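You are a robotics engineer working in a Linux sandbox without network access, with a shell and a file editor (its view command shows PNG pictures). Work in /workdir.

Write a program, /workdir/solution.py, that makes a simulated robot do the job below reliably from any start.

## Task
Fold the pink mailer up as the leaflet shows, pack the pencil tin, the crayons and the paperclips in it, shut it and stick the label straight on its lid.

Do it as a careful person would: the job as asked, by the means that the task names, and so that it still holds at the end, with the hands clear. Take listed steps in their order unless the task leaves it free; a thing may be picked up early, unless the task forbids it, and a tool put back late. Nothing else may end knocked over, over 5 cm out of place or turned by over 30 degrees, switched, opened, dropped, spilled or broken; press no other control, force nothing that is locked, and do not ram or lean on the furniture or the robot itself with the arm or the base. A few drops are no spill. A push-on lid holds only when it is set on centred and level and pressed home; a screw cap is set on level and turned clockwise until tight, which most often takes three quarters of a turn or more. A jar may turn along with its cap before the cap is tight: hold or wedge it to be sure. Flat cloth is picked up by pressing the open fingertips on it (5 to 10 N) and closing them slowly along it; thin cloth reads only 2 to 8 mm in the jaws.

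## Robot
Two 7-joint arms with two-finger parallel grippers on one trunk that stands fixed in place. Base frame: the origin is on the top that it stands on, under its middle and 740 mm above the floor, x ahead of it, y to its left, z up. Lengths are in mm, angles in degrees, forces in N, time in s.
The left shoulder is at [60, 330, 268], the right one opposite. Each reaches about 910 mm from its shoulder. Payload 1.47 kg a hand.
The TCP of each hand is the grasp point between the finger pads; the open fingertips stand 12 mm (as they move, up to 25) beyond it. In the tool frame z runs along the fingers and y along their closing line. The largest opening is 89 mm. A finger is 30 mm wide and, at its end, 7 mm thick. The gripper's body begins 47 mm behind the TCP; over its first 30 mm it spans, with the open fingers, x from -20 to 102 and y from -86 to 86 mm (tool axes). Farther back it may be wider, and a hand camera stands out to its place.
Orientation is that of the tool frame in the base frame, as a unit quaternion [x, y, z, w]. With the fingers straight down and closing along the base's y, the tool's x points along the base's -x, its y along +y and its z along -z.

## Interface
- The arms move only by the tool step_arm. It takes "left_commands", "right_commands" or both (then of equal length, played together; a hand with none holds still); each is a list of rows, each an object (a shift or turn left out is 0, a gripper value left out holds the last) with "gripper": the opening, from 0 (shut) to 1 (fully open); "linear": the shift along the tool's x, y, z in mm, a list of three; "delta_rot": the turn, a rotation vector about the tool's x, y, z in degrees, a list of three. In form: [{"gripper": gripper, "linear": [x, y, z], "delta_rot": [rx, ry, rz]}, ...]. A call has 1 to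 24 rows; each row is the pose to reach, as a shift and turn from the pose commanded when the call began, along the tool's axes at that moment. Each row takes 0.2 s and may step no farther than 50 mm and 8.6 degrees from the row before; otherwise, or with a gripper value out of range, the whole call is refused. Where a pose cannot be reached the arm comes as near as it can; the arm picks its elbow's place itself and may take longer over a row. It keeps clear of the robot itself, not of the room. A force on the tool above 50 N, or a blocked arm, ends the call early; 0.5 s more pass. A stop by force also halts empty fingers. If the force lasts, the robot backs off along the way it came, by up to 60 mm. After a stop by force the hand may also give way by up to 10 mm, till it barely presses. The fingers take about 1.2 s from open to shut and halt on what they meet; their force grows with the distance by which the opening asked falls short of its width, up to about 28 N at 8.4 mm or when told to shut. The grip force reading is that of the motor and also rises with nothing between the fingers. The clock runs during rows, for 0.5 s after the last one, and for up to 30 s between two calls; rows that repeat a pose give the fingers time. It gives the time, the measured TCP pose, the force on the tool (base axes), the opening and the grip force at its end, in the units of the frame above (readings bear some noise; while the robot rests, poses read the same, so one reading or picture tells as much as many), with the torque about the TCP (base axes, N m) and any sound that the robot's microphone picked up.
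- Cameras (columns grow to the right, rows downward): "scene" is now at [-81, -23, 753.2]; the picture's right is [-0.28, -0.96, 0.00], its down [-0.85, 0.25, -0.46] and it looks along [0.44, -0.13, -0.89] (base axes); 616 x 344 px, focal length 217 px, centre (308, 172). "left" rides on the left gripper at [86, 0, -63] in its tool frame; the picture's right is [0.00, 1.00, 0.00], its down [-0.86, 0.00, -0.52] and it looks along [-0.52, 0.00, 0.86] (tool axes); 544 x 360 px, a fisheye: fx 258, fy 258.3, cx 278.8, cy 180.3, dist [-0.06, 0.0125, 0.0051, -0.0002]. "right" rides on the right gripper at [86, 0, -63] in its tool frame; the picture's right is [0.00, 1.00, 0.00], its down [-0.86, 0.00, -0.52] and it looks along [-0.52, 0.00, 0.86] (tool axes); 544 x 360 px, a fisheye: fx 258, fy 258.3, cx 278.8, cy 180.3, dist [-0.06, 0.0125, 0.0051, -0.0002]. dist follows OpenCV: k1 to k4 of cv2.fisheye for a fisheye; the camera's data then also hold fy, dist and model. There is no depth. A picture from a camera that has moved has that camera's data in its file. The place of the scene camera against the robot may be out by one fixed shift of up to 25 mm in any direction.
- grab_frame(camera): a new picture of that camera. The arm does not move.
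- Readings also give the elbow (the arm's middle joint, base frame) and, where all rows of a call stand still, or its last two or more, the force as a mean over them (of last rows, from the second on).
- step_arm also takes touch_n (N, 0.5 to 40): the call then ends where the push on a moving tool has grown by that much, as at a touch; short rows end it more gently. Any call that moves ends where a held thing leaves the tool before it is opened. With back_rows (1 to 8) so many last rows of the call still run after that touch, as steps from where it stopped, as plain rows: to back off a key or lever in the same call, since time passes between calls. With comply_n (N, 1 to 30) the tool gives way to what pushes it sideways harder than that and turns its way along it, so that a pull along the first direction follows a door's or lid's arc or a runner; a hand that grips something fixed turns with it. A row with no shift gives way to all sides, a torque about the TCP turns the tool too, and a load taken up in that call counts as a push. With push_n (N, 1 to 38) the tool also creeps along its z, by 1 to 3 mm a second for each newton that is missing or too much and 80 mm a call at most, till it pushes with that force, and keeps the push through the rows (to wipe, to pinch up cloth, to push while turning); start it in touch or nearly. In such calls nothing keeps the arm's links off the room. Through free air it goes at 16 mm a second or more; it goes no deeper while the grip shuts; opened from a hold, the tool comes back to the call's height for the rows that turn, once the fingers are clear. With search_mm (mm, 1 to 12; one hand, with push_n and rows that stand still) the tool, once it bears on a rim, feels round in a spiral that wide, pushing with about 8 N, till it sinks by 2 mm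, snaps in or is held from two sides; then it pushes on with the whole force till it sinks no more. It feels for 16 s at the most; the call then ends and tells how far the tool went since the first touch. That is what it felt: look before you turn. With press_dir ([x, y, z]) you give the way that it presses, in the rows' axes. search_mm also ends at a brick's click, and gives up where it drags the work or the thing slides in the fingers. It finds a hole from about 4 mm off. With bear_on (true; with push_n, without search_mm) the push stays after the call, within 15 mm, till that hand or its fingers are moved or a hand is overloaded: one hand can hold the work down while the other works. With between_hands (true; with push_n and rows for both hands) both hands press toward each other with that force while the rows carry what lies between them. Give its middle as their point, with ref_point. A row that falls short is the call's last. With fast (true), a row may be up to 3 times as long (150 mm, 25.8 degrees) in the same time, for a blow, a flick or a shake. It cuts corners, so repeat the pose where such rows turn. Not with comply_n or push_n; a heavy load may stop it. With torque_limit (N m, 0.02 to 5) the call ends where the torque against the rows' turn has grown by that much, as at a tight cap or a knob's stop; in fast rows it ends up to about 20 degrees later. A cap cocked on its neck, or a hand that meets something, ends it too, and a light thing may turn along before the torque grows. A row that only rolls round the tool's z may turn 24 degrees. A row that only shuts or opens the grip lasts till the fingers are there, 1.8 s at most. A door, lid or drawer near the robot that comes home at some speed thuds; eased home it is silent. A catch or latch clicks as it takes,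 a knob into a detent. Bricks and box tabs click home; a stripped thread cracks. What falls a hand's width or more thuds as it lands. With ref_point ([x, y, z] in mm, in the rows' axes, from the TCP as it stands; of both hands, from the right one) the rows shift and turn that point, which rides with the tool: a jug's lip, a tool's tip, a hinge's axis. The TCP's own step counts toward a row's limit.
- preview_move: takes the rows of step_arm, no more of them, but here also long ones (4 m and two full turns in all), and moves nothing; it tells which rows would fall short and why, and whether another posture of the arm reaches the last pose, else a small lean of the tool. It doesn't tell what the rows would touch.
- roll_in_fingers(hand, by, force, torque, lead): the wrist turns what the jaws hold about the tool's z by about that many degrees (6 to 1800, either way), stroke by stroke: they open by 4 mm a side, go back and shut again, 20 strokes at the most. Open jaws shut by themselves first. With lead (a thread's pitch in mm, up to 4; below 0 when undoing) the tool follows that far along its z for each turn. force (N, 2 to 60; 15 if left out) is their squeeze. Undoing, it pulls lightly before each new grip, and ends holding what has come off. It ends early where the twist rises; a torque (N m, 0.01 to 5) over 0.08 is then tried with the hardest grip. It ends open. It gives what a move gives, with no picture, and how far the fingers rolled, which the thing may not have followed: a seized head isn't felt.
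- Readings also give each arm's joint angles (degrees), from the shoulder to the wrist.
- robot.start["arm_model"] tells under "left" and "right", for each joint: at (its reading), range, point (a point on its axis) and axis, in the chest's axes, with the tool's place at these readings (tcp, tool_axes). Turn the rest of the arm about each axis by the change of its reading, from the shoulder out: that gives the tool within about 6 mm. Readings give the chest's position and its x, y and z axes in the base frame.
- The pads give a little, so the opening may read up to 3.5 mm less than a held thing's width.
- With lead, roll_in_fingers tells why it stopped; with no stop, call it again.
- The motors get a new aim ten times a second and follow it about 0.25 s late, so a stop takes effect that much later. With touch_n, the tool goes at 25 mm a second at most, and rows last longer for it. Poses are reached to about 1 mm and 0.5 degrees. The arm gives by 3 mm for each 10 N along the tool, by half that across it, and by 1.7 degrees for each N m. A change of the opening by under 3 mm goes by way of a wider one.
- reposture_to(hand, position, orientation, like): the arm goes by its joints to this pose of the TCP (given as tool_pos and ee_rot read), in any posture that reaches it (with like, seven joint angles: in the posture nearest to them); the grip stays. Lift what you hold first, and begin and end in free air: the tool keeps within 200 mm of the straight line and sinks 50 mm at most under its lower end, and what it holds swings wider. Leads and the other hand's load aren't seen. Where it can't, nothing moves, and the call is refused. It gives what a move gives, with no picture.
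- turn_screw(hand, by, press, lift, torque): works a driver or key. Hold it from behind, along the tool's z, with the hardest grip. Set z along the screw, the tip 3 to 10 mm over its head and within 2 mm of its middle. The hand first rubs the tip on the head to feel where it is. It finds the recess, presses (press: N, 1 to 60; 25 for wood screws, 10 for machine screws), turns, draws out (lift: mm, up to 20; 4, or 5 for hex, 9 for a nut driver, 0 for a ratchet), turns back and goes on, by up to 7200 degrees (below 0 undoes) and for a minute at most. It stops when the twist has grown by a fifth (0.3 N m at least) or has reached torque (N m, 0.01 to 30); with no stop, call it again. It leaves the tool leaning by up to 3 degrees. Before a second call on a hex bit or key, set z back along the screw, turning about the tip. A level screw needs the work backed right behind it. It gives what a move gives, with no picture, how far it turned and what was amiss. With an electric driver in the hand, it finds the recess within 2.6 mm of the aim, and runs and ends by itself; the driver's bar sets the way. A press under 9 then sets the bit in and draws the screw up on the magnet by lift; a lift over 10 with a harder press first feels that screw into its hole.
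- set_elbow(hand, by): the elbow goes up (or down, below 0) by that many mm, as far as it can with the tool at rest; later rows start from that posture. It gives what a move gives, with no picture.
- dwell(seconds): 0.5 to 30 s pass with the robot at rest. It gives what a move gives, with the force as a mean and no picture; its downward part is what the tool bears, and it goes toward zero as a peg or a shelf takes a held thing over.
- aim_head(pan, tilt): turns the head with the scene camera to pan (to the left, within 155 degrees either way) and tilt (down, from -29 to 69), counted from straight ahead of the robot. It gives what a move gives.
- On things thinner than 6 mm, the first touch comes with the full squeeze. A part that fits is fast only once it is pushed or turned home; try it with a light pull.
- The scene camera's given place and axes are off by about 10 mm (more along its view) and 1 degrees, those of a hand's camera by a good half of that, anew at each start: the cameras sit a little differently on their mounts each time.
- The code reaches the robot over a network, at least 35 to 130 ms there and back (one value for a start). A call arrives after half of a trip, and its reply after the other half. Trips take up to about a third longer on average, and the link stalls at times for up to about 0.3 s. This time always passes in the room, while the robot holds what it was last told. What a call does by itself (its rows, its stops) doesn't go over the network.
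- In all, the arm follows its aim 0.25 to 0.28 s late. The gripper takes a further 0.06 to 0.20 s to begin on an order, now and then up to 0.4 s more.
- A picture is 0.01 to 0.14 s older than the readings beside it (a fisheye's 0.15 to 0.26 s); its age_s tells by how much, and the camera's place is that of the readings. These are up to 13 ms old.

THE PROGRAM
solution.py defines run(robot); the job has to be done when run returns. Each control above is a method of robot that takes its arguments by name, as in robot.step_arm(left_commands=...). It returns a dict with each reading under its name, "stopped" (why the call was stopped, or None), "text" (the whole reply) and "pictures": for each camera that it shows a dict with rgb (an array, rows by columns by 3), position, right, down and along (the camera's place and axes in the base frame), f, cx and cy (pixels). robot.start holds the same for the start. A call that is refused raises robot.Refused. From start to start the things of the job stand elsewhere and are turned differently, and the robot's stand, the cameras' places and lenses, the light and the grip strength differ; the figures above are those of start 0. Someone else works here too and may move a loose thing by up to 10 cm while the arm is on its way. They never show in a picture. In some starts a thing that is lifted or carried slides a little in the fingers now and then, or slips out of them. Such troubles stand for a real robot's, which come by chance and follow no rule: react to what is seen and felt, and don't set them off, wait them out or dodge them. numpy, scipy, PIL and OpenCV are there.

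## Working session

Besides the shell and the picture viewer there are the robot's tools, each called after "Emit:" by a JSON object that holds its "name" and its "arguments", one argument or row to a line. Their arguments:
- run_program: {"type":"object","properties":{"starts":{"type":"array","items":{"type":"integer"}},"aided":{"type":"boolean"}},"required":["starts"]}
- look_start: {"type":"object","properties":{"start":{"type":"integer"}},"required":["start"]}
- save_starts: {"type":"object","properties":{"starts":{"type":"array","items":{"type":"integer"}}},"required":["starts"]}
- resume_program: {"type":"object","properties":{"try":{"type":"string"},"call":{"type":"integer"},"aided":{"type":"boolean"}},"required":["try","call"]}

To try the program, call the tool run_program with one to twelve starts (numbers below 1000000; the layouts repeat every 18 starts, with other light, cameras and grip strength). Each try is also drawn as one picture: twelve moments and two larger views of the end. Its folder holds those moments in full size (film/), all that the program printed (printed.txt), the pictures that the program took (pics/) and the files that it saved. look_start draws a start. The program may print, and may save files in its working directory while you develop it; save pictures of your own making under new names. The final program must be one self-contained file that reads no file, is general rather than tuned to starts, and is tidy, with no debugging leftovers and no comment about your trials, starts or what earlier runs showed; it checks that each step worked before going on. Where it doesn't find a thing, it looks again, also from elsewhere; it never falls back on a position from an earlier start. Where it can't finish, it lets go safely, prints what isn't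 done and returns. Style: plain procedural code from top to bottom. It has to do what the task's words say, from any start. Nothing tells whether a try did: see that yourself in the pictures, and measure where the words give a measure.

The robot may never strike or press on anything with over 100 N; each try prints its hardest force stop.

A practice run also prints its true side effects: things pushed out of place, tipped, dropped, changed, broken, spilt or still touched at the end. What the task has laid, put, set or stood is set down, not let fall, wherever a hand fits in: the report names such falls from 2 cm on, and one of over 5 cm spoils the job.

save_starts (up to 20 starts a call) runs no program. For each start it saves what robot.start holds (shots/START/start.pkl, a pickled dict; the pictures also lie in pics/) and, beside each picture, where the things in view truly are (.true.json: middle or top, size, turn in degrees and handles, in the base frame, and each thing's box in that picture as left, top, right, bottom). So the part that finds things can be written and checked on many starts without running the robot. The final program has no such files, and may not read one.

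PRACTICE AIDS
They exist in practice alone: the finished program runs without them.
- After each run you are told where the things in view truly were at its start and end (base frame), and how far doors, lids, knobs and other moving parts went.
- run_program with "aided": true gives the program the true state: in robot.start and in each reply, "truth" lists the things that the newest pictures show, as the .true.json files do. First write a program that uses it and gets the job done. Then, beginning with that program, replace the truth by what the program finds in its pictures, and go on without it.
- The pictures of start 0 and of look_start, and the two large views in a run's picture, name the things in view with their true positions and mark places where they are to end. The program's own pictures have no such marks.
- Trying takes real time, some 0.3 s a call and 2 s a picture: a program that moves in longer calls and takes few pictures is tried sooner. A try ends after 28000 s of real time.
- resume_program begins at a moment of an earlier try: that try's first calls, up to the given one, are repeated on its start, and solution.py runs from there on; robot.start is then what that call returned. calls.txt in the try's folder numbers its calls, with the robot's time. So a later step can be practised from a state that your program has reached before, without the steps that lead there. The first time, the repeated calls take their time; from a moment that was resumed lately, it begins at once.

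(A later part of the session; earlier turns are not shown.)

```bash
cd /workdir && sed -n 520,980p dev/job.py
```

```text
            move(hand, path[:6:-1] + [offset(path[7], (side * 15, 0, 80))])
            st.folds.update({(name, side): 88, 'back': 78})
        if see_mailer(side, 'back') > 55 and min(pushes) > 0.2:
            return
    raise Failed('the ears could not be folded in')


def raise_side(side, v):
    """Prise a side flap off the table, get a finger under it and sweep it past upright."""
    hand, flap = hand_on(side), side_flap(side, v)
    for _ in range(5):
        reach_flap(hand, flap, [under_side(side, 113, 108)])
        if prise(hand, flap, 5.5):
            arc = [under_side(side, np.interp(angle, (3, 56), (146, 113)), angle) for angle in np.linspace(3, 108, 16)]
            move(hand, [under_side(side, 172, 9, 15, 70), under_side(side, 162, 3)])
            overbend(hand, arc, 4)
            move(hand, arc[:7:-1] + [offset(arc[8], (side * 15, 0, 70))])
            st.folds.update({('outer', side): 45, ('ridge', side): 10, ('inner', side): 10})
        else:
            let_up(hand)
            st.folds['outer', side] = 0
        if see_mailer(side, ('outer', side)) > 28:
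            return
    raise Failed('a side wall could not be raised')


def right_lid(side):
    """Set the back wall all but upright: its ears then lie under the side walls' tops, and the lid's wings behind them."""
    hand = hand_on(side)
    path = [on_back(side, angle, 246) for angle in np.linspace(min(st.folds['back'], 80) - 12, 89.5, 5)]
    travel(hand, [above(path[0], 80), *path[::4]])
    overbend(hand, path, 3)
    move(hand, [on_back(side, 85, 246), above(on_back(side, 85, 246), 60)])
    st.folds['back'] = 88


def press_tabs_home(side):
    """Squeeze a rolled side wall, then press on its top with the palm while the fingers nudge its tabs over their slots."""
    hand, clicks = hand_on(side), st.clicks
    grip(hand, 0)
    if width(hand) < 24:
        move(hand, [astride_side(side, 110, z, 0, 12) for z in (13, 13, 13, 11, 9)], rest=2)
        for newtons, opening in ((15, 12), (18, 8.5), (26, 5), (26, 12), (26, 8.5)):
            if st.clicks == clicks:
                shift(hand, (0, 0, 0), opening, rest=10, push_n=newtons, bear_on=True)


def roll_side(side):
    """Raise a side wall with one finger while the other rolls its inner half over the ears, till its tabs click."""
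    hand, clicks = hand_on(side), st.clicks
    for attempt in range(4):
        if attempt or ('outer', -side) not in st.locked:
            right_lid(side)
        way = [astride_side(side, 280, 130, 25, 64), astride_side(side, 275, 60, 45, 64)]
        path = [astride_side(side, 110, *row) for row in ((58, 45, 64), (54, 15, 62), (48, 5, 60), (36, 0, 56), (29, 0, 50),
                                                          (23, 0, 42), (18, 0, 32), (14, 0, 24), (13, 0, 18), (13, 0, 12))]
        travel(hand, way + path[::9])
        move(hand, way)
        for stretch in range(0, len(path), 2):
            move(hand, path[stretch:stretch + 2], step=12, rest=2)
        if st.clicks == clicks:
            press_tabs_home(side)
        if st.clicks > clicks:
            move(hand, [astride_side(side, 114, z, 0, 19) for z in (10, 12, 16, 30)], rest=2)
            creases = [(name, side) for name in ('outer', 'ridge', 'inner', 'front ear', 'back ear')]
            st.folds.update(dict.fromkeys(creases, 90))
            st.locked.update(creases)
            return
        move(hand, [above(waypoint, 6) for waypoint in path[:0:-1] for _ in range(3)])
        let_up(hand)
        st.folds.update({('ridge', side): 25, ('inner', side): 62})
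        see_mailer(side, ('outer', side), 'back')
    raise Failed('the tabs of a side wall did not click home')


def draw_in(side, aside):
    """Slide the mailer by the wall that a hand holds to a place between the arms, well on the table."""
    place = flat_pose(min(table_edge() - 70, 360), side * aside, 90 + side * 4)
    move(hand_on(side), moved_to(place, [(st.aim[hand_on(side)], 0)]), step=12)
    st.mailer = place


def fold_mailer():
    side = 1 if st.mailer[1, 3] * st.mailer[1, 0] > 0 else -1
    near, far = hand_on(side), hand_on(-side)
    way = raise_front_wall(side)
    park(far)
    move_to_workplace(side, way)
    break_long_creases(side)
    raise_back_wall(-side)
    crease_back_wall(-side)
    fold_ears(-side)
    hold_flap(-side)
    let_up(near)
    fold_ears(side)
    raise_side(side, 0)
    take_front_wall(side)
    let_up(far)
    raise_side(-side, -34)
    roll_side(-side)
    grip(far, 0)
    leave_front_wall(side)
    roll_side(side)
    grip(near, 0)
    grip(far, 30)
    let_up(far)
    park(far)
    draw_in(side, 120)
    grip(near, 30)
    let_up(near)
    see_mailer(side)


# ---------------------------------------------------------------- packing

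def holding(lean, roll=0.0):
    """The hand across a thing that lies along u, leaning toward its camera at the +u end."""
    height = 4 + 15 * abs(sin(lean)) + 20 * abs(sin(roll))
    return tips_at(height * UP, spin(U * roll) @ leaning(U, lean, U), 48)[0]


def slots_for(name, lean):
    """The hand's poses that lay a thing in the mailer: the two small boxes across its floor, the tin along them on top."""
    if name == 'pencil tin':
        return [st.mailer @ flat_pose(8 * end, -10, 90 - 90 * end, 20) @ holding(min(lean, 16), 8 * end) for end in (1, -1)]
    return [st.mailer @ flat_pose(*{'crayons': (31, 5), 'paperclips': (-31, 2)}[name], -90, 3) @ holding(np.clip(lean, 12, 19))]


def obstacles(name):
    """All that the hand must keep off when it takes a thing, with the berth that the robot gives its own feet and shoulders."""
    shoulders = [st.chest + st.model[hand]['point'][0] for hand in HANDS]
    berths = [(pose(place), 0, 84) for shoulder in shoulders for place in (shoulder * (1, 1, 0.15), shoulder + 50 * V)]
    return robot_blocks() + berths + mailer_blocks() + [block for other, block in st.blocks.items() if other != name]


def approach(grasp, opening):
    """The way down to a thing. Between the robot's columns, the hand first comes in level from the front."""
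    over = grasp @ pose(-110 * UP)
    ahead = max(220 - over[0, 3], 0) * (abs(over[1, 3]) < 300)
    return [(pose(part * ahead * U) @ over, opening) for part in (1, 0.5, 0)] + [(grasp, opening)]


def way_aside(name, hand, keep_free):
    """A short shift that takes a thing within easy reach and leaves room all round it, also from some balls."""
    ways = np.array([spin(UP * angle) @ (far * U) for angle in range(0, 360, 10) for far in range(80, 401, 20)])
    stops = st.places[name][:3, 3] + ways[:, None] * [[0.25], [0.5], [0.75], [1]]
    ends, radius = stops[:, -1], GOODS[name][1][0] / 2 + 30
    reach = np.linalg.norm(ends - st.model[hand]['point'][0], axis=1)
    gaps = [room((stops + 110 * UP, np.array([45, 60, 75, 80])), obstacles(name)), table_room(ends) - radius,
            room((ends[:, None] + 8 * UP, radius), obstacles(name)), room((ends[:, None], 140), robot_blocks()) / 3,
            reach - 260, 680 - reach, ends[:, 0] - 200]
    if keep_free:
        gaps += [(np.linalg.norm(ends[:, None] - keep_free[0], axis=2) - keep_free[1]).min(1) - radius]
    return ways[np.argmax(np.minimum(gaps, 0).sum(0) - np.linalg.norm(ways, axis=1) / 20)]


def plan_grasp(name, caution, keep_free):
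    """The hand, its pose on a thing, its opening and its pose for setting the thing down that leave the most room.

    Also tells whether the thing is only set aside: to keep some space free, or because it can only be taken awkwardly.
    """
    place, others, overhang = st.places[name], obstacles(name), GOODS[name][1][0] / 2 - 10
    options = sorted((abs(lean - 12) / 3 + abs(twist) / 3 + abs(roll) + 8 * (along > 0) + 8 * aside,
                      end + twist, lean, roll, along, aside) for aside in {True, bool(keep_free)} for end in (0, 180)
                     for twist, along in ((0, 0), (-22, 0), (22, 0), (0, overhang))[:3 + aside]
                     for lean in (12, 2, 19, 28, 40)[:4 + (along > 0)] for roll in (0, -7, 7))
    best = -np.inf, None
    for hand in sorted(HANDS, key=lambda hand: np.linalg.norm(place[:3, 3] - st.model[hand]['point'][0])):
        margins = [rate_postures(hand, [above((slot, 0), 120), (slot, 0)])[1][0] for slot in slots_for(name, 12)]
        way = way_aside(name, hand, keep_free)
        for cost, turn, lean, roll, along, aside in options:
            grasp, opening = flat_pose(0, 0, turn) @ pose(along * U) @ holding(lean, roll), 66 if turn % 180 == 0 else 80
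            goal = pose(way) @ place @ grasp if aside else slots_for(name, lean)[np.argmax(margins)]
            path = approach(place @ grasp, opening) + aside * [(pose(way / 2) @ place @ grasp, 48), (goal, 48)]
            score = min(25 + 6 * (hand_room(path[:4] + path[5:], others) - caution), 35 if aside else max(margins), 35) - cost
            if score > best[0]:
                postures, ratings = rate_postures(hand, path)
                score = min(score, ratings[0] - cost - (6 if aside else 30) * (postures[0, 5] < 0))
            if score > best[0]:
                best = score, (hand, grasp, opening, goal, aside)
    return best[1]


def is_packed(name):
    return all(abs(carry(np.linalg.inv(st.mailer), st.places[name][:3, 3])[:2]) < (95, 55))


def holds_goods(hand):
    return 42 < width(hand) < 55 and st.opening[hand] == 0


def has_moved(before, after):
    gap = np.linalg.inv(before) @ after
    return np.linalg.norm(gap[:3, 3]) > 15 or abs(wrap(heading(gap[:, 0]), 180)) > 10


def take(name, hand, grasp, opening):
    """From above a thing, make sure that it is still there, go down and shut the fingers on it."""
    planned = st.places[name]
    if spot(name, look(hand, 'scene')) and not has_moved(planned, st.places[name]):
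        grasp = st.places[name] @ flat_pose(0, 0, 180 * (planned[:, 0] @ st.places[name][:, 0] < 0)) @ grasp
        if not move(hand, [(grasp @ pose(-30 * UP), opening)], step=25, rest=1) and not move(hand, [(grasp, opening)], touch_n=8):
            grip(hand, 0)


def carry_over(name, attempt, keep_free=None):
    """Take a thing and lay it in the mailer or aside; then see where it has come to lie."""
    hand, grasp, opening, goal, aside = plan_grasp(name, 1.5 * attempt, keep_free)
    way = approach(st.places[name] @ grasp, opening)
    park(OTHER[hand])
    travel(hand, way + aside * [((way[-1][0] + goal) / 2, 0), (goal, 0)])
    move(hand, way[2:3])
    take(name, hand, grasp, opening)
    del st.blocks[name]
    if not holds_goods(hand):
        grip(hand, opening)
    if holds_goods(hand) and aside:
        move(hand, [above((stop, 0), 26) for stop in (st.aim[hand], goal)], step=15)
    else:
        move(hand, [(stop, st.opening[hand]) for stop, _ in way[2::-2]], step=25)
    if holds_goods(hand) and not aside:
        travel(hand, [above((goal, 0), 125), (goal, 0)], load=70)
        move(hand, [above((goal, 0), 90)], rest=1)
    if holds_goods(hand):
        move(hand, [above((goal, 0), -6)], touch_n=5)
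        grip(hand, 59)
        let_up(hand, 150)
    find(name, look(hand))


def pack(name):
    for attempt in range(8):
        carry_over(name, attempt)
        if is_packed(name):
            del st.blocks[name]
            return
    raise Failed(f'the {name} could not be packed')


def pack_goods():
    for name in GOODS:
        pack(name)


# ---------------------------------------------------------------- shutting

def crease_tuck_flap(side):
    hand = hand_on(side)
    for _ in range(3):
        fold = [on_tuck_flap(side, -angle / 14, angle, 0) for angle in np.linspace(0, 132, 14)]
        clear = on_tuck_flap(side, 0, 0, 70, 100)
        travel(hand, [clear, *fold[::4], fold[-1]])
        move(hand, [on_tuck_flap(side, 0, 0, 70)])
        grip(hand, 0)
        if holds_card(hand):
            overbend(hand, fold, 4)
            move(hand, fold[:8:-1] + [on_tuck_flap(side, 0, 76, 0)])
            grip(hand, 25)
            move(hand, [on_tuck_flap(side, 0, 76, 25, 100)])
            st.folds['tuck'] = 70
            return
        grip(hand, 70)
        move(hand, [clear])
        see_mailer(side)
    raise Failed('the tuck flap could not be folded')


def fold_wing(side):
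    hand = hand_on(side)
    for _ in range(3):
        path = [behind_wing(side, angle) for angle in np.linspace(0, 170, 18)]
        way = [offset(path[0], (side * out, back, up)) for out, back, up in ((70, 10, 50), (55, 42, 20), (0, 42, 0))]
        travel(hand, way + path[1::4])
        move(hand, way)
        overbend(hand, path, 5)
        move(hand, path[:7:-1] + [offset(path[8], (side * 50, 0, 40))])
        st.folds['wing', side] = 96
        if see_mailer(side, ('wing', side)) > 84:
            return
    raise Failed('a wing of the lid could not be folded in')


def hold_ridge(side):
    """Press on the top of a side wall with a hand that lies nearly level, out of the lid's way."""
    hand = hand_on(side)
    down, = on_mailer(tips_at((side * 102, -30, 85), leaning(side * U, 72, -V)))
    travel(hand, [offset(down, (side * 70, 0, 30)), down])
    move(hand, [above(down, 12), above(down, 3)])
    bear_down(hand, 12)


def lower_lid(side):
    """One finger brings the lid down while the other keeps the tuck flap curled in behind the front wall."""
    hand = hand_on(side)
    first = over_lid(side, 0, 108, -38, 62)
    way = [offset(first, (0, 35, up)) for up in (80, 10)] + [first]
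    path = [tucking(side, *row) for row in ((3, 85, -27), (6, 98, -18), (10, 108, -10), (20, 113, -2), (30, 113, 4),
                                            (40, 113, 10), (50, 113, 15), (56, 113, 18), (62, 113, 20), (67, 110, 20))]
    home = [over_lid(side, *row) for row in ((72, 64, 16, 80), (80, 68, 10, 84), (88, 70, 0, 84), (89, 72, -10, 80))]
    travel(hand, way + path[::3] + home[::2])
    move(hand, way)
    for waypoint in path + home[:1]:
        move(hand, [waypoint], step=15)
    shift(OTHER[hand], 12 * UP, step=6)
    shift(OTHER[hand], st.mailer[:3, :3] @ (-side * 80, 0, 30))
    move(hand, home[1:], step=6)
    let_up(hand, 60)


def shut_mailer():
    side = 1 if st.mailer[1, 3] > 0 else -1
    near, far = hand_on(side), hand_on(-side)
    park(near)
    see_mailer(-side)
    take_front_wall(side, 20)
    park(far)
    draw_in(side, 50)
    see_mailer(-side)
    crease_tuck_flap(-side)
    fold_wing(-side)
    leave_front_wall(side)
    park(near)
    take_front_wall(-side, 20)
    fold_wing(side)
    hold_ridge(side)
    leave_front_wall(-side)
    lower_lid(-side)
    st.folds.update({'front': 90, 'back': 90, 'lid': 90, 'tuck': 90, ('wing', 1): 95, ('wing', -1): 95})
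    st.locked.update(set(st.folds) - {'lid'})
    down = pushing(np.array([0, -40, 76]), UP, tool_axes(-UP, -side * U))
    move(far, [above(down, 70)])
    move(far, [above(down, 5)], step=10)
    bear_down(far, 8)
    height = tip_height(far)
    let_up(far)
    park(near)
    if see_mailer(-side, 'lid') < 78 or height > 79:
        raise Failed('the lid did not go home')


# ---------------------------------------------------------------- labelling

def on_label(frame, corner, pitch, camera, opening=0, back=0):
    """The hand at a front corner of a label that lies level at a pose. The corner bends up along the fingers."""
    axes = leaning(-V, 90 - pitch, camera * U)
    return frame @ tips_at((corner * 35, -17, 0.7) - (14 + back) * axes[:, 2], axes, opening)[0], opening


def laying(corner, camera, droop, opening=0, back=0):
    """The hand with the label's far edge on the lid, while the label still slopes down by an angle."""
    frame = st.mailer @ pose((12, 68.5 - 67 * cos(min(droop, 35)), 76 + 67 * sin(droop)))
    return on_label(frame, corner, 35, camera, opening, back)


def plan_peeling():
    """The hand, corner, pitch and side of the camera with the most room, at the feeder and over the lid."""
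    top = st.places['label'] @ pose(75 * UP)
    hand = min(HANDS, key=lambda hand: np.linalg.norm(top[:3, 3] - st.model[hand]['point'][0]))
    at_lid = {camera: rate_postures(hand, [laying(0, camera, 90), laying(0, camera, 0)])[1][0] for camera in (1, -1)}

    def score(option):
        path = [on_label(top @ pose(by), *option, 34) for by in (-45 * V, 0 * V, 100 * UP)]
        clear = hand_room(path, robot_blocks() + mailer_blocks())
        return min(rate_postures(hand, path)[1][0], clear + 10, at_lid[option[2]], 30) - abs(option[1] - 24) / 3

    return hand, *max(((corner, pitch, camera) for corner in (1, -1) for pitch in (24, 16, 32) for camera in (1, -1)), key=score)


def peel_label():
    """Pinch a corner of the label and roll it up sideways till the label comes off the feeder."""
    for _ in range(5):
        planned = st.places['label']
        hand, corner, pitch, camera = plan_peeling()
        outward = unit((planned[:3, 3] - st.model[hand]['point'][0]) + 100 * (U - planned[:3, 1]))
        travel(hand, [tips_at(planned[:3, 3] + 110 * outward + 200 * UP, leaning(outward, 25, outward))])
        find('label', look(hand))
        if has_moved(planned, st.places['label']):
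            continue
        top = st.places['label'] @ pose(75 * UP)
        way = [on_label(top @ pose(by), corner, pitch, camera, 34) for by in ((0, -60, 40), -45 * V, 0 * V)]
        travel(hand, way)
        move(hand, way[1:], step=15, rest=2)
        grip(hand, 0)
        for roll in (5, 10, 20, 30, 45):
            rolled = on_label(top @ turn_about((corner * 16.7, 0, 0), -V * roll * corner), corner, pitch, camera)
            move(hand, [rolled], rest=4)
            move(hand, [above(rolled, 3)], rest=4)
            if np.linalg.norm(force(hand)) < 1.5:
                move(hand, [above(rolled, 15)], step=4)
                move(hand, [above(rolled, 50), above(on_label(top, corner, 35, camera), 120)])
                return hand, corner, camera
        grip(hand, 10)
        move(hand, [on_label(top, corner, pitch, camera, 10, 50)], step=4)
    raise Failed('the label did not come off its feeder')


def stick_label():
    for hand in HANDS:
        park(hand)
    hand, corner, camera = peel_label()
    helper = OTHER[hand]
    aside = U if helper == hand_on(1) else -U
    path = [laying(corner, camera, droop) for droop in (90, 60, 43, 33, 23, 16, 9, 3, 0)]
    travel(hand, [above(path[0], 50), path[-1]], load=90)
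    move(hand, path, step=5, rest=3)
    hold_down(helper, (12, 10, 76), leaning(aside + 0.3 * V, 40, aside), 10)
    grip(hand, 10)
    move(hand, [laying(corner, camera, 0, 10, 45)], step=2)
    shift(hand, 50 * UP)
    park(hand)
    for u, v in ((0, 1), (1, 1), (1, 0), (-1, 0), (-1, 1), (-1, -1), (0, -1), (1, -1)):
        down = pushing(np.array([12 + 33 * u, 1.5 + 33 * v, 76]), UP, tool_axes(-UP, aside))
        let_up(helper, 28)
        move(helper, [above(down, 24), above(down, 12), above(down, 6)], step=15)
        bear_down(helper, 7)
    let_up(helper)
    see_mailer(aside[0])


# ---------------------------------------------------------------- the job

def start_up(robot):
    st.robot, st.reading, st.model = robot, robot.start, robot.start['arm_model']
    st.chest = np.array(robot.start['chest position'])
    st.aim = {hand: tool_pose(hand) for hand in HANDS}
    st.opening = {hand: width(hand) for hand in HANDS}
    st.casts, st.mounts = {}, {camera: np.zeros(6) for camera in ('scene', *HANDS)}
    st.mailer, st.folds, st.locked = pose(), {}, set()
    st.places, st.blocks, st.bearing, st.clicks = {}, {}, {}, 0


def let_go():
    """Set down what a hand still carries, and take both hands off the work."""
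    for hand in HANDS:
        if holds_goods(hand):
            shift(hand, -tip_height(hand) * UP, touch_n=5)
        grip(hand, min(width(hand) + 14, OPEN))
        let_up(hand)


def run(robot):
    start_up(robot)
    steps = [(look_over_table, 'finding the things'), (fold_mailer, 'folding the mailer'), (pack_goods, 'packing it'),
             (shut_mailer, 'shutting it'), (stick_label, 'sticking the label on')]
    for index, (step, _) in enumerate(steps):
        try:
            step()
        except (Failed, robot.Refused) as trouble:
            print(f'Stopped: {trouble}. Not done: {", ".join(words for _, words in steps[index:])}.')
            let_go()
            return
    for hand in HANDS:
        park(hand)
    print('The mailer is folded, packed, shut and labelled.')
```

```bash
cd /workdir && cat dev/see.py; cat dev/dbg.py; cat b f o
```

```text
# ---------------------------------------------------------------- shapes

def slab(u0, u1, v0, v1, z=0.0):
    return np.array([(u0, v0, z), (u1, v0, z), (u1, v1, z), (u0, v1, z)], float)


def cuboid(length, breadth, height, v=0.0):
    foot, top = (slab(-length / 2, length / 2, v - breadth / 2, v + breadth / 2, z) for z in (0, height))
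    return [top] + [np.array([foot[i - 1], foot[i], top[i], top[i - 1]]) for i in range(4)]


GOODS = {'crayons': ('yellow', (95, 48, 17)), 'paperclips': ('blue', (75, 48, 16)), 'pencil tin': ('green', (125, 50, 16))}
FEEDER = {'white': [slab(-50, 50, -50, 50, 75)], 'dark': cuboid(119, 108, 73.5, 37)}


def mailer_panels(folds):
    """Each panel's pose and its outline in the flat blank, for given angles of the creases."""
    def across(v, name):
        return turn_about((0, v, 1.5), np.sign(v) * folds.get(name, 0) * U)

    def along(u, name):
        return turn_about((side * u, 0, 1.5), -side * folds.get((name, side), 0) * V)

    front, back = across(-64, 'front'), across(64, 'back')
    lid = back @ across(139, 'lid')
    ear = np.array([(104.5, 68), (165, 68), (165, 122), (140, 137), (104.5, 137)])
    wing = [(97, 142), (120, 148), (141, 166), (156, 184), (163.5, 202), (163.5, 236), (97, 259)]
    tuck = np.array([(-93, 264), (93, 264), (93, 320), (82, 333.5), (-82, 333.5), (-93, 320)])
    panels = [(pose(), slab(-108, 108, -64, 64)), (front, slab(-104.5, 104.5, -139, -64)),
              (back, slab(-104.5, 104.5, 64, 139)), (lid, slab(-97, 97, 139, 264)),
              (lid @ across(264, 'tuck'), tuck)]
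    for side in (1, -1):
        outer = along(108, 'outer')
        ridge = outer @ along(183, 'ridge')
        panels += [(frame, np.array(outline)[:, :2] * (side, 1)) for frame, outline in (
            (front @ along(104.5, 'front ear'), ear * (1, -1)), (back @ along(104.5, 'back ear'), ear),
            (lid @ along(97, 'wing'), wing), (outer, slab(108, 183, -66, 66)), (ridge, slab(183, 190, -64, 64)),
            (ridge @ along(190, 'inner'), slab(190, 265.5, -60, 60)))]
    return [(frame, np.insert(outline[:, :2], 2, 1.5, axis=1)) for frame, outline in panels]


def mailer_faces(folds):
    return [carry(frame, outline) for frame, outline in mailer_panels(folds)]


def mailer_blocks():
    return [(st.mailer @ frame @ pose((outline.max(0) + outline.min(0)) / 2), np.ptp(outline, axis=0) / 2, 2)
            for frame, outline in mailer_panels(st.folds) if carry(frame, outline)[:, 2].max() > 10]


# ---------------------------------------------------------------- seeing

def robot_balls():
    """Balls that fill the whole robot as it stands, as rows of middle and radius."""
    balls = [(-25, 0, z, 28) for z in range(60, 700, 25)] + [(-10, 0, 50, 62)]
    for hand in HANDS:
        middles, radii = limb_balls(hand, posture(hand)[None])
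        balls += list(np.column_stack([middles[0], radii + 3]))
        balls += [(*st.model[hand]['point'][0][:2], z, 62) for z in range(30, 300, 60)]
    return np.array(balls)


def take_picture(camera):
    """A new picture, as how much each pixel looks like each of the job's colours, with the camera's data."""
    shot = st.robot.grab_frame(camera=camera)['pictures'][camera]
    rgb = cv2.GaussianBlur(shot['rgb'].astype(np.float32), (0, 0), 0.6)
    plain = (np.ptp(rgb, axis=2) < 0.22 * rgb.max(2)) & (rgb.min(2) > 0.45 * np.percentile(rgb, 90))
    if camera not in st.casts:
        unclipped = rgb[plain & (rgb.max(2) < 0.93 * np.percentile(rgb, 99))]
        st.casts[camera] = np.median(unclipped / unclipped[:, 1:2], axis=0)
    rgb /= st.casts[camera] * (np.median(rgb[plain, 1]) if plain.mean() > 0.03 else np.percentile(rgb, 90))
    red, blue = (np.log((rgb[..., i] + 0.05) / (rgb[..., 1] + 0.05)) for i in (0, 2))
    rosy = red[(red > 0.06) & (blue > 0) & (rgb.max(2) > 0.4)]
    looks = {'pink': np.minimum(red / np.clip(np.median(np.append(rosy, 0.3)), 0.1, 0.3), (blue + 0.2) / 0.26),
             'green': np.minimum(-red, -blue) / 0.3,
             'yellow': np.minimum.reduce([-blue / 0.9, (-blue - 2 * red - 0.1) / 0.3, (red + 0.15) / 0.15]),
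             'blue': np.minimum(-red / 0.25, blue / 0.35),
             'dark': np.minimum((0.78 - rgb.max(2)) / 0.35, 1.7 - (red - blue) / 0.2),
             'white': np.minimum((rgb.min(2) - 0.35) / 0.55, 2 - np.hypot(red, blue) / 0.11)}
    return SimpleNamespace(
        camera=camera, looks={colour: np.clip(look, 0, 1) for colour, look in looks.items()}, rgb=rgb,
        frame=pose(shot['position'], tool_axes(shot['along'], np.array(shot['right']))),
        focal=np.array([shot['f'], shot.get('fy', shot['f'])]), centre=np.array([shot['cx'], shot['cy']]),
        bend=shot.get('dist'), robot=robot_balls())


def project(view, points, mount=None):
    """Pixels of points in the base frame; the mount corrects the camera's given pose."""
    mount = st.mounts[view.camera] if mount is None else mount
    local = carry(np.linalg.inv(view.frame @ pose(mount[:3], spin(mount[3:]))), points)
    if view.bend is None:
        return local[..., :2] / np.maximum(local[..., 2:], 1) * view.focal + view.centre
    radius = np.linalg.norm(local[..., :2], axis=-1, keepdims=True) + 1e-9
    angle = np.arctan2(radius, local[..., 2:])
    angle = angle * np.polyval([*view.bend[::-1], 1], np.minimum(angle, 1.5) ** 2)
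    return local[..., :2] / radius * angle * view.focal + view.centre


def sample(view, colour, pixels):
    """How much the picture looks like a colour at these pixels; not a number outside the picture."""
    values = map_coordinates(view.looks[colour], np.moveaxis(pixels, -1, 0)[::-1], order=1, cval=np.nan)
    if view.bend is not None:
        values[np.linalg.norm((pixels - view.centre) / view.focal, axis=-1) > 1.04] = np.nan
    return values


def hidden(view, points):
    """Which points the robot's own parts hide from a camera."""
    eye = view.frame[:3, 3]
    far = np.linalg.norm(points - eye, axis=-1)
    result = np.zeros(far.shape, bool)
    for *middle, radius in view.robot:
        tangent = np.sum((middle - eye) ** 2) - radius ** 2
        if tangent > 300:
            depth = (points - eye) @ (middle - eye) / far
            result |= (depth > np.sqrt(tangent)) & (depth < far)
    return result


def silhouette(view, faces):
    cover = np.zeros(view.looks['pink'].shape, np.uint8)
    for face in faces:
        rim = np.linspace(face, np.roll(face, -1, axis=0), 10, endpoint=False, axis=1).reshape(-1, 3)
        cv2.fillPoly(cover, [np.int32(np.clip(project(view, rim), -3000, 3000) * 16)], 1, shift=4)
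    return cover


def outline_marks(view, faces):
    """Marks on the silhouette of some faces: weights on all the corners, pixels, and outward steps in the picture.

    A step is one pixel, or about a millimetre where the camera is close.
    """
    corners = np.vstack(faces)
    weights = np.split(np.eye(len(corners)), np.cumsum([len(face) for face in faces])[:-1])
    marks, ways = [], []
    for face in weights:
        for a, b in zip(face, np.roll(face, -1, axis=0)):
            count = int(np.linalg.norm((b - a) @ corners) / 5)
            marks += list(np.linspace(a, b, count + 2)[1:-1])
            ways += [unit((b - a) @ corners)] * count
    points = marks @ corners
    pixels = project(view, points)
    steps = (project(view, points + ways) - pixels)[:, ::-1] * (1, -1)
    size = np.maximum(1, 300 / np.linalg.norm(points - view.frame[:3, 3], axis=1))
    steps *= (size / (np.linalg.norm(steps, axis=1) + 1e-9))[:, None]
    cover = np.float32(silhouette(view, faces))
    outward = sum(-np.sign(far) * map_coordinates(cover, (pixels + far * steps).T[::-1], order=0, mode='nearest')
                  for far in (-4, -2, 2, 4)) / 2
    keep = (abs(outward) == 1) & (size < 4) & ~hidden(view, points)
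    return np.array(marks)[keep], pixels[keep], steps[keep] * outward[keep, None]


def find_edges(view, colour, faces, reach):
    """Where the colour really ends, within some steps of each mark on the silhouette."""
    marks, pixels, steps = outline_marks(view, faces)
    counts = np.arange(-reach - 3, reach + 3.1, 0.5)
    profiles = sample(view, colour, pixels[:, None] + counts[:, None] * steps[:, None])
    seen = ~np.isnan(profiles).any(1)
    windows = np.lib.stride_tricks.sliding_window_view(np.nan_to_num(profiles), 13, axis=1)
    drops = windows[..., :6].mean(2) - windows[..., 7:].mean(2)
    best = np.argmax(drops - 0.2 * abs(counts[6:-6]) / reach, axis=1)
    window = windows[np.arange(len(best)), best]
    inside, outside = window[:, :3].max(1), window[:, -3:].min(1)
    found = seen & (inside - outside > 0.45)
    share = np.clip((window[found] - outside[found, None]) / (inside - outside)[found, None], 0, 1)
    offsets = counts[best[found] + 6] + (share.sum(1) - 6.5) / 2
    return SimpleNamespace(view=view, colour=colour, marks=marks[found], seen=seen.sum(),
                           pixels=pixels[found] + offsets[:, None] * steps[found],
                           normals=steps[found] / np.sum(steps[found] ** 2, axis=1, keepdims=True))


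def fit_outline(views, model, guess, spread, reaches=(14, 8, 4, 3), calibrate=False):
    """Adjust a model's numbers till its faces, listed by colour, match the pictures, and the cameras' mounts if asked.

    Gives the numbers and the share of the silhouette in view that was found where the model has it.
    """
    count = len(guess)
    cameras = sorted({view.camera for view in views}) if calibrate else []
    numbers = np.concatenate([guess] + [st.mounts[camera] for camera in cameras])
    prior = np.concatenate([guess, np.zeros(6 * len(cameras))])
    spread = np.concatenate([spread] + [np.repeat((15, 1) if camera == 'scene' else (5, 0.5), 3) for camera in cameras])

    def misses(numbers):
        mounts = dict(st.mounts, **dict(zip(cameras, numbers[count:].reshape(-1, 6))))
        corners = {colour: np.vstack(faces) for colour, faces in model(numbers[:count]).items()}
        return np.concatenate([
            np.sum((project(edge.view, edge.marks @ corners[edge.colour], mounts[edge.view.camera]) - edge.pixels)
                   * edge.normals, axis=1) for edge in edges])

    def costs(numbers):
        miss = misses(numbers) / softness
        return np.concatenate([np.sign(miss) * np.sqrt(np.log1p(miss ** 2)) * softness, 2 * (numbers - prior) / spread])

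    for reach in reaches:
        edges = [find_edges(view, *part, reach) for part in model(numbers[:count]).items() for view in views]
        softness = reach / 4
        numbers = least_squares(costs, numbers, x_scale=spread, max_nfev=12).x
        st.mounts.update(zip(cameras, numbers[count:].reshape(-1, 6)))
    return numbers[:count], np.sum(abs(misses(numbers)) < 1.5) / max(sum(edge.seen for edge in edges), 20)


def top_view(views, colour, height, cell):
    """A map of a colour on a level plane round the robot, how many pictures show each cell, and the cells' places."""
    places = np.insert(np.moveaxis(np.mgrid[-250:750:cell, -900:900:cell], 0, -1) * 1.0, 2, height, axis=-1)
    layers = np.array([np.where(hidden(view, places), np.nan, sample(view, colour, project(view, places))) for view in views])
    shown = np.sum(~np.isnan(layers), axis=0)
    return np.float32(np.nansum(layers, axis=0) / np.maximum(shown, 1)), shown, places


def search(views, parts, height, cell, count):
    """The few poses on a level plane where a pattern of (colour, faces, weight) fits best, as x, y and yaw."""
    maps = {}
    for colour in {part[0] for part in parts}:
        look, shown, places = top_view(views, colour, height, cell)
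        maps[colour] = np.where(shown, look, np.float32(0.35))
    half = int(max(np.linalg.norm(np.vstack(faces)[:, :2], axis=1).max() for _, faces, _ in parts) / cell) + 2
    yaws = range(0, 360, 4)
    scores = np.repeat(-np.float32([table_room(places) < 0]), len(yaws), axis=0)
    for score, yaw in zip(scores, yaws):
        for colour, faces, weight in parts:
            pattern = np.zeros((2 * half + 1, 2 * half + 1), np.float32)
            for face in faces:
                cv2.fillPoly(pattern, [np.int32((carry(flat_pose(0, 0, yaw), face)[:, 1::-1] / cell + half) * 16)], 1, shift=4)
            score += cv2.filter2D(maps[colour], -1, pattern * weight / pattern.sum(), borderType=cv2.BORDER_CONSTANT)
    guesses = []
    for _ in range(count):
        turn, row, column = np.unravel_index(np.argmax(scores), scores.shape)
        guesses.append(np.array([*places[row, column, :2], yaws[turn]]))
        scores[:, np.linalg.norm(places - places[row, column], axis=-1) < 80] = -np.inf
    return guesses


def lying(shape):
    """The model of a rigid thing on the table, whose numbers are its x, y and yaw."""
    return lambda numbers: {colour: [carry(flat_pose(*numbers), face) for face in faces] for colour, faces in shape.items()}


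def find_table(views):
    """The edges of the white top that the robot stands on, as rows of outward normal and offset."""
    look, _, places = top_view(views, 'white', 0, 4)
    patches, _ = label_patches(cv2.morphologyEx(np.uint8(look > 0.5), cv2.MORPH_OPEN, np.ones((11, 11), np.uint8)))
    near = np.unique(patches[np.linalg.norm(places, axis=-1) < 350])
    return ConvexHull(places[np.isin(patches, near[near > 0]), :2]).equations


def table_room(points):
    """How far points lie inside the table's edges."""
    return -(np.asarray(points)[..., :2] @ st.table[:, :2].T + st.table[:, 2]).max(-1)

# ================================================================ DEV ONLY
import pickle, builtins, time as _time, traceback
LOG=[]; TR={}; SHOWN={}
def P(*a):
    with open('out.txt','a') as f: builtins.print(*a,file=f)
class Spy:
    def __init__(s,r):
        s.r=r; s.start=dict(r.start); s.Refused=r.Refused; s.n=0; s.shots=[]; s.t=r.start.get('time',0)
        s.start.setdefault('arm_model',MODEL); s.seen(s.start)
    def seen(s,r):
        s.t=r.get('time',s.t)
        for t in r.get('truth',[]): TR[t['name'].replace('pink mailer ','')]=dict(t,t=s.t)
    def __getattr__(s,name):
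        def f(**kw):
            try: r=getattr(s.r,name)(**kw)
            except s.r.Refused as e:
                s.n+=1; P(f'  #{s.n} REFUSED',name,str(e)[:150],np.round(kw.get('position',0)),np.round(kw.get('like',0))); raise
            s.n+=1; s.seen(r)
            if name=='grab_frame': s.shots.append(r['pictures'][kw['camera']])
            LOG.append((s.n,name,kw,{k:v for k,v in r.items() if k not in('pictures','text')}))
            ex={k:v for k,v in r.items() if not k.startswith(('left_','right_','chest','head','left joints','right joints','stopped','stops so')) and k not in('text','time','truth','pictures','taken')}
            if ex: P(f'  #{s.n} EXTRA',str(ex)[:250])
            if r.get('stopped') and 'as was asked' not in r['stopped']: P(f'  #{s.n} STOP',r['stopped'][:130])
            if name=='reposture_to':
                d=np.array(r[kw['hand']+'_joint angles'])-kw['like']
                if abs(d).max()>15: P(f'  #{s.n} posture',kw['hand'],np.round(kw['like']),'got',r[kw['hand']+'_joint angles'])
            return r
        return f
MODEL= {'left': {'at': [41.91, 4.95, 7.93, 95.48, -0.69, 79.62, -130.06], 'range': [[-175.0, 175.0], [-116.0, 118.0], [-175.0, 175.0], [-3.0, 181.0], [-175.0, 175.0], [-95.0, 178.0], [-175.0, 175.0]], 'point': [[60.0, 330.0, 0.0], [60.0, 330.0, 0.0], [78.8, 313.1, 291.9], [112.5, 273.1, 287.5], [339.1, 5.2, 302.0], [339.1, 5.2, 302.0], [388.0, -53.0, 205.0]], 'axis': [[0.0, 0.0, -1.0], [0.668, 0.7442, 0.0], [-0.0642, 0.0576, -0.9963], [0.7639, 0.6452, -0.0119], [-0.6331, 0.7528, 0.1802], [0.7654, 0.6436, 0.0], [0.0, 0.0, 1.0]], 'slides': [False, False, False, False, False, False, False], 'tcp': [388.0, -53.0, 55.2], 'tool_axes': [[-1.0, 0.0, 0.0], [0.0, 1.0, 0.0], [0.0, 0.0, -1.0]]}, 'right': {'at': [-89.46, -14.88, 0.58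, 124.01, 0.15, 70.87, 91.05], 'range': [[-175.0, 175.0], [-116.0, 118.0], [-175.0, 175.0], [-3.0, 181.0], [-175.0, 175.0], [-95.0, 178.0], [-175.0, 175.0]], 'point': [[60.0, -330.0, 0.0], [60.0, -330.0, 0.0], [59.3, -254.8, 283.2], [60.3, -305.5, 296.7], [66.9, -654.4, 257.6], [66.9, -654.4, 257.6], [68.3, -730.4, 160.6]], 'axis': [[0.0, 0.0, 1.0], [1.0, 0.0095, 0.0], [-0.0024, 0.2567, 0.9665], [0.9998, 0.0193, -0.0026], [0.0173, -0.9446, -0.3278], [0.9998, 0.0184, 0.0], [0.0, 0.0, -1.0]], 'slides': [False, False, False, False, False, False, False], 'tcp': [68.3, -730.4, 10.8], 'tool_axes': [[-1.0, 0.0, 0.0], [0.0, 1.0, 0.0], [0.0, 0.0, -1.0]]}}
FLAT={'pink mailer':(0,0),'front wall':(0,-64),'back wall':(0,64),'right outer wall':(108,0),'left outer wall':(-108,0)}
def true_frame():
    now=st.robot.t; A=[];B=[];w=0
    for n,uv in FLAT.items():
        if n in TR and TR[n]['t']==now:
            A.append(complex(*uv)); B.append(complex(*TR[n].get('pivot',TR[n]['centre'])[:2]))
            if 'axis' in TR[n]: w+=4000*complex(*TR[n]['axis'][:2])/(complex(*uv)/abs(complex(*uv))*-1j)
    if not A: return None
    A=np.array(A);B=np.array(B); w+=np.sum((B-B.mean())*np.conj(A-A.mean()))
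    if TR['pink mailer']['t']==now: w+=3000*np.exp(1j*np.radians(TR['pink mailer']['yaw']))
    w/=abs(w); c=B.mean()-w*A.mean()
    return flat_pose(c.real,c.imag,np.degrees(np.angle(w)))
SH={'front wall':'F','back wall':'B','lid':'L','tuck flap':'T'}
for _s in('left','right'):
    for _n,_k in (('front ear','fe'),('back ear','be'),('outer wall','o'),('wall top','t'),('inner wall','i'),('lid wing','w')): SH[_s+' '+_n]=('+' if _s=='right' else '-')+_k
EV=[]; STATES={}; FIT=[]; VIEWS=[]; RESUME=None
def D(tag):
    now=st.robot.t; T=true_frame(); B=st.mailer; s=''; E=None
    if T is not None: E=np.linalg.inv(B)@T; E=(E[0,3],E[1,3],heading(E[:,0])); s="d(%.0f,%.0f,%.1f)"%E
    m=TR.get('pink mailer')
    if m and m['t']==now and (m['tilt']>1 or m['centre'][2]>3): s+=f" z{m['centre'][2]:.0f} tilt{m['tilt']}"
    for n in ('lid','left back ear','right back ear'):
        if 'back wall' in TR and TR['back wall']['t']!=now and n in TR and TR[n]['t']==now:
            q=carry(np.linalg.inv(B if T is None else T),TR[n]['pivot']); TR['back wall']=dict(TR['back wall'],t=now+1e-9,now=heading((q[1]-64,q[2]-1.5))); break
    ch=[n for n in SH if n in TR and abs(TR[n]['now']-SHOWN.get(n,0))>2]
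    a=' '.join(f"{SH[n]}{TR[n]['now']:.0f}" for n in ch); SHOWN.update({n:TR[n]['now'] for n in ch})
    f=' '.join(h[0].upper()+str((B[:3,:3].T@force(h)).round(1).tolist()).replace(' ','') for h in HANDS if np.linalg.norm(force(h))>(.4 if 'overb' in tag else 2))
    P(f"#{st.robot.n} {now:.0f}s {tag} {s} {a} {f}")
    EV.append(dict(n=st.robot.n,t=now,tag=tag,err=E,truth=dict(TR),mailer=B,folds=dict(st.folds),F={h:B[:3,:3].T@force(h) for h in HANDS}))
    STATES[st.robot.n]=pickle.dumps({k:v for k,v in vars(st).items() if k not in('robot','reading')})
    if m and m['centre'][2]<-10: raise Failed('fell')
def key(k): return k[0] if isinstance(k,str) else '-+'[k[1]>0]+k[0][0]
def hook(name):
    g=globals()[name]
    def f(*a,**k):
        n0=len(FIT); r=g(*a,**k); x=' '.join(str(v)[:5] for v in a[:1] if isinstance(v,(str,int)))
        if isinstance(r,(bool,np.bool_)): x+=' ok' if r else ' NO'
        if name=='see_mailer': x+=f" q{FIT[-1]:.2f}{'!'*(len(FIT)-n0-1)} <"+' '.join(f'{key(n)}{v:.0f}' for n,v in st.folds.items() if n in a[1:])+'>'
        if name=='spot':
            x+=f' q{max(FIT[n0:]):.2f}'
            if r and a[0] in TR: t=TR[a[0]]; p=st.places[a[0]]; x+=' e(%.0f,%.0f,%.0f)'%(*(p[:2,3]-t['centre'][:2]),wrap(heading(p[:,0])-t['yaw'],360 if a[0]=='label' else 180))
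        if name=='feel_edge': x+=' bite%.0f z%.1f'%(r[0],tip_height(a[0]))
        if name=='choose_workplace': x+=' %.0f,%.0f,%.0f'%(*r[-1][:2,3],heading(r[-1][:,0]))+' gap%.0f'%min(room((carry(p,np.vstack([np.linspace(f,np.roll(f,1,0),20).reshape(-1,3) for f in mailer_faces({'front':90})])+7*UP)[None],0),list(st.blocks.values()))[0] for p in r)
        if name=='plan_peeling': x+=str(r)
        if name=='plan_grasp': x+=f' {r[0]} lean{np.degrees(np.arccos(-r[1][2,2])):.0f} {r[2]}'+(' ASIDE%.0f,%.0f'%tuple(r[3][:2,3]))*r[4]
        if name in('pack','stick_label','peel_label'):
            t=TR.get(a[0] if a else 'label')
            if t: x+=f" at{carry(np.linalg.inv(st.mailer),t['centre']).round()} yaw{wrap(t['yaw']-heading(st.mailer[:,0])):.0f} tilt{t['tilt']}"
        D(name+' '+x); return r
    globals()[name]=f
for _n in 'spot see_mailer take_front_wall overbend feel_edge prise raise_front_wall choose_workplace move_to_workplace fold_ears raise_side right_lid roll_side pack crease_tuck_flap lower_lid plan_grasp plan_peeling peel_label stick_label'.split(): hook(_n)
_fit=fit_outline
def fit_outline(*a,**k):
    r=_fit(*a,**k); FIT.append(r[1]); return r
_look=look
def look(*c):
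    n=len(st.robot.shots); r=_look(*c)
    pickle.dump(dict(shots=st.robot.shots[n:],cams=c,reading={k:v for k,v in st.reading.items() if k not in('pictures','text')},truth=dict(TR),frame=true_frame(),st={k:v for k,v in vars(st).items() if k not in('robot','reading')}),open(f'look{st.robot.n:03d}.pkl','wb')); return r
_run=run
def run(robot):
    t0=_time.time(); robot=Spy(robot); bp=builtins.print
    globals()['print']=lambda *a:(bp(*a),P(*a))
    try:
        if RESUME:
            vars(st).update(pickle.loads(RESUME)); st.robot=robot; wait(0.5); resumed()
        else: _run(robot)
    except Exception: P(traceback.format_exc()[-900:])
    P('end',round(robot.t),'real',round(_time.time()-t0),'cpu',round(_time.process_time()))
    pickle.dump(LOG,open('log.pkl','wb')); pickle.dump((EV,STATES),open('ev.pkl','wb'))
#!/bin/bash
cd /workdir; f=""; for x in "$@"; do f="$f dev/$x.py"; done; cat $f > solution.py; python dev/lint.py; date +%H:%M:%S
#!/bin/bash
cd /workdir; echo "$@" | tr ' ' '\n' | OMP_NUM_THREADS=1 OPENBLAS_NUM_THREADS=1 xargs -P2 -n1 python dev/fake.py 2>&1 | sort -n | sed -E 's/ (miss|robot|arm)@break_long[^ ]*//g; s/ box@lower_lid[^ ]*//; s/plan_peeling \([^)]*\)//; s/ real .*//'
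#!/bin/bash
# ./o [from-line] [start] [width]: out.txt of the last run without stale angles
date +%H:%M; cd /workdir; n=$(ls runs | sort -V | tail -1 | cut -d_ -f1)
for d in runs/${n}_start${2:-*}; do echo $d; tail -n ${1:-+1} $d/out.txt | sed -E 's/ [-+A-Z][a-z]*-?[0-9]+\?//g; s/(-?[0-9]+)\.[0-9]([],])/\1\2/g' | cut -c1-${3:-190}; done
```

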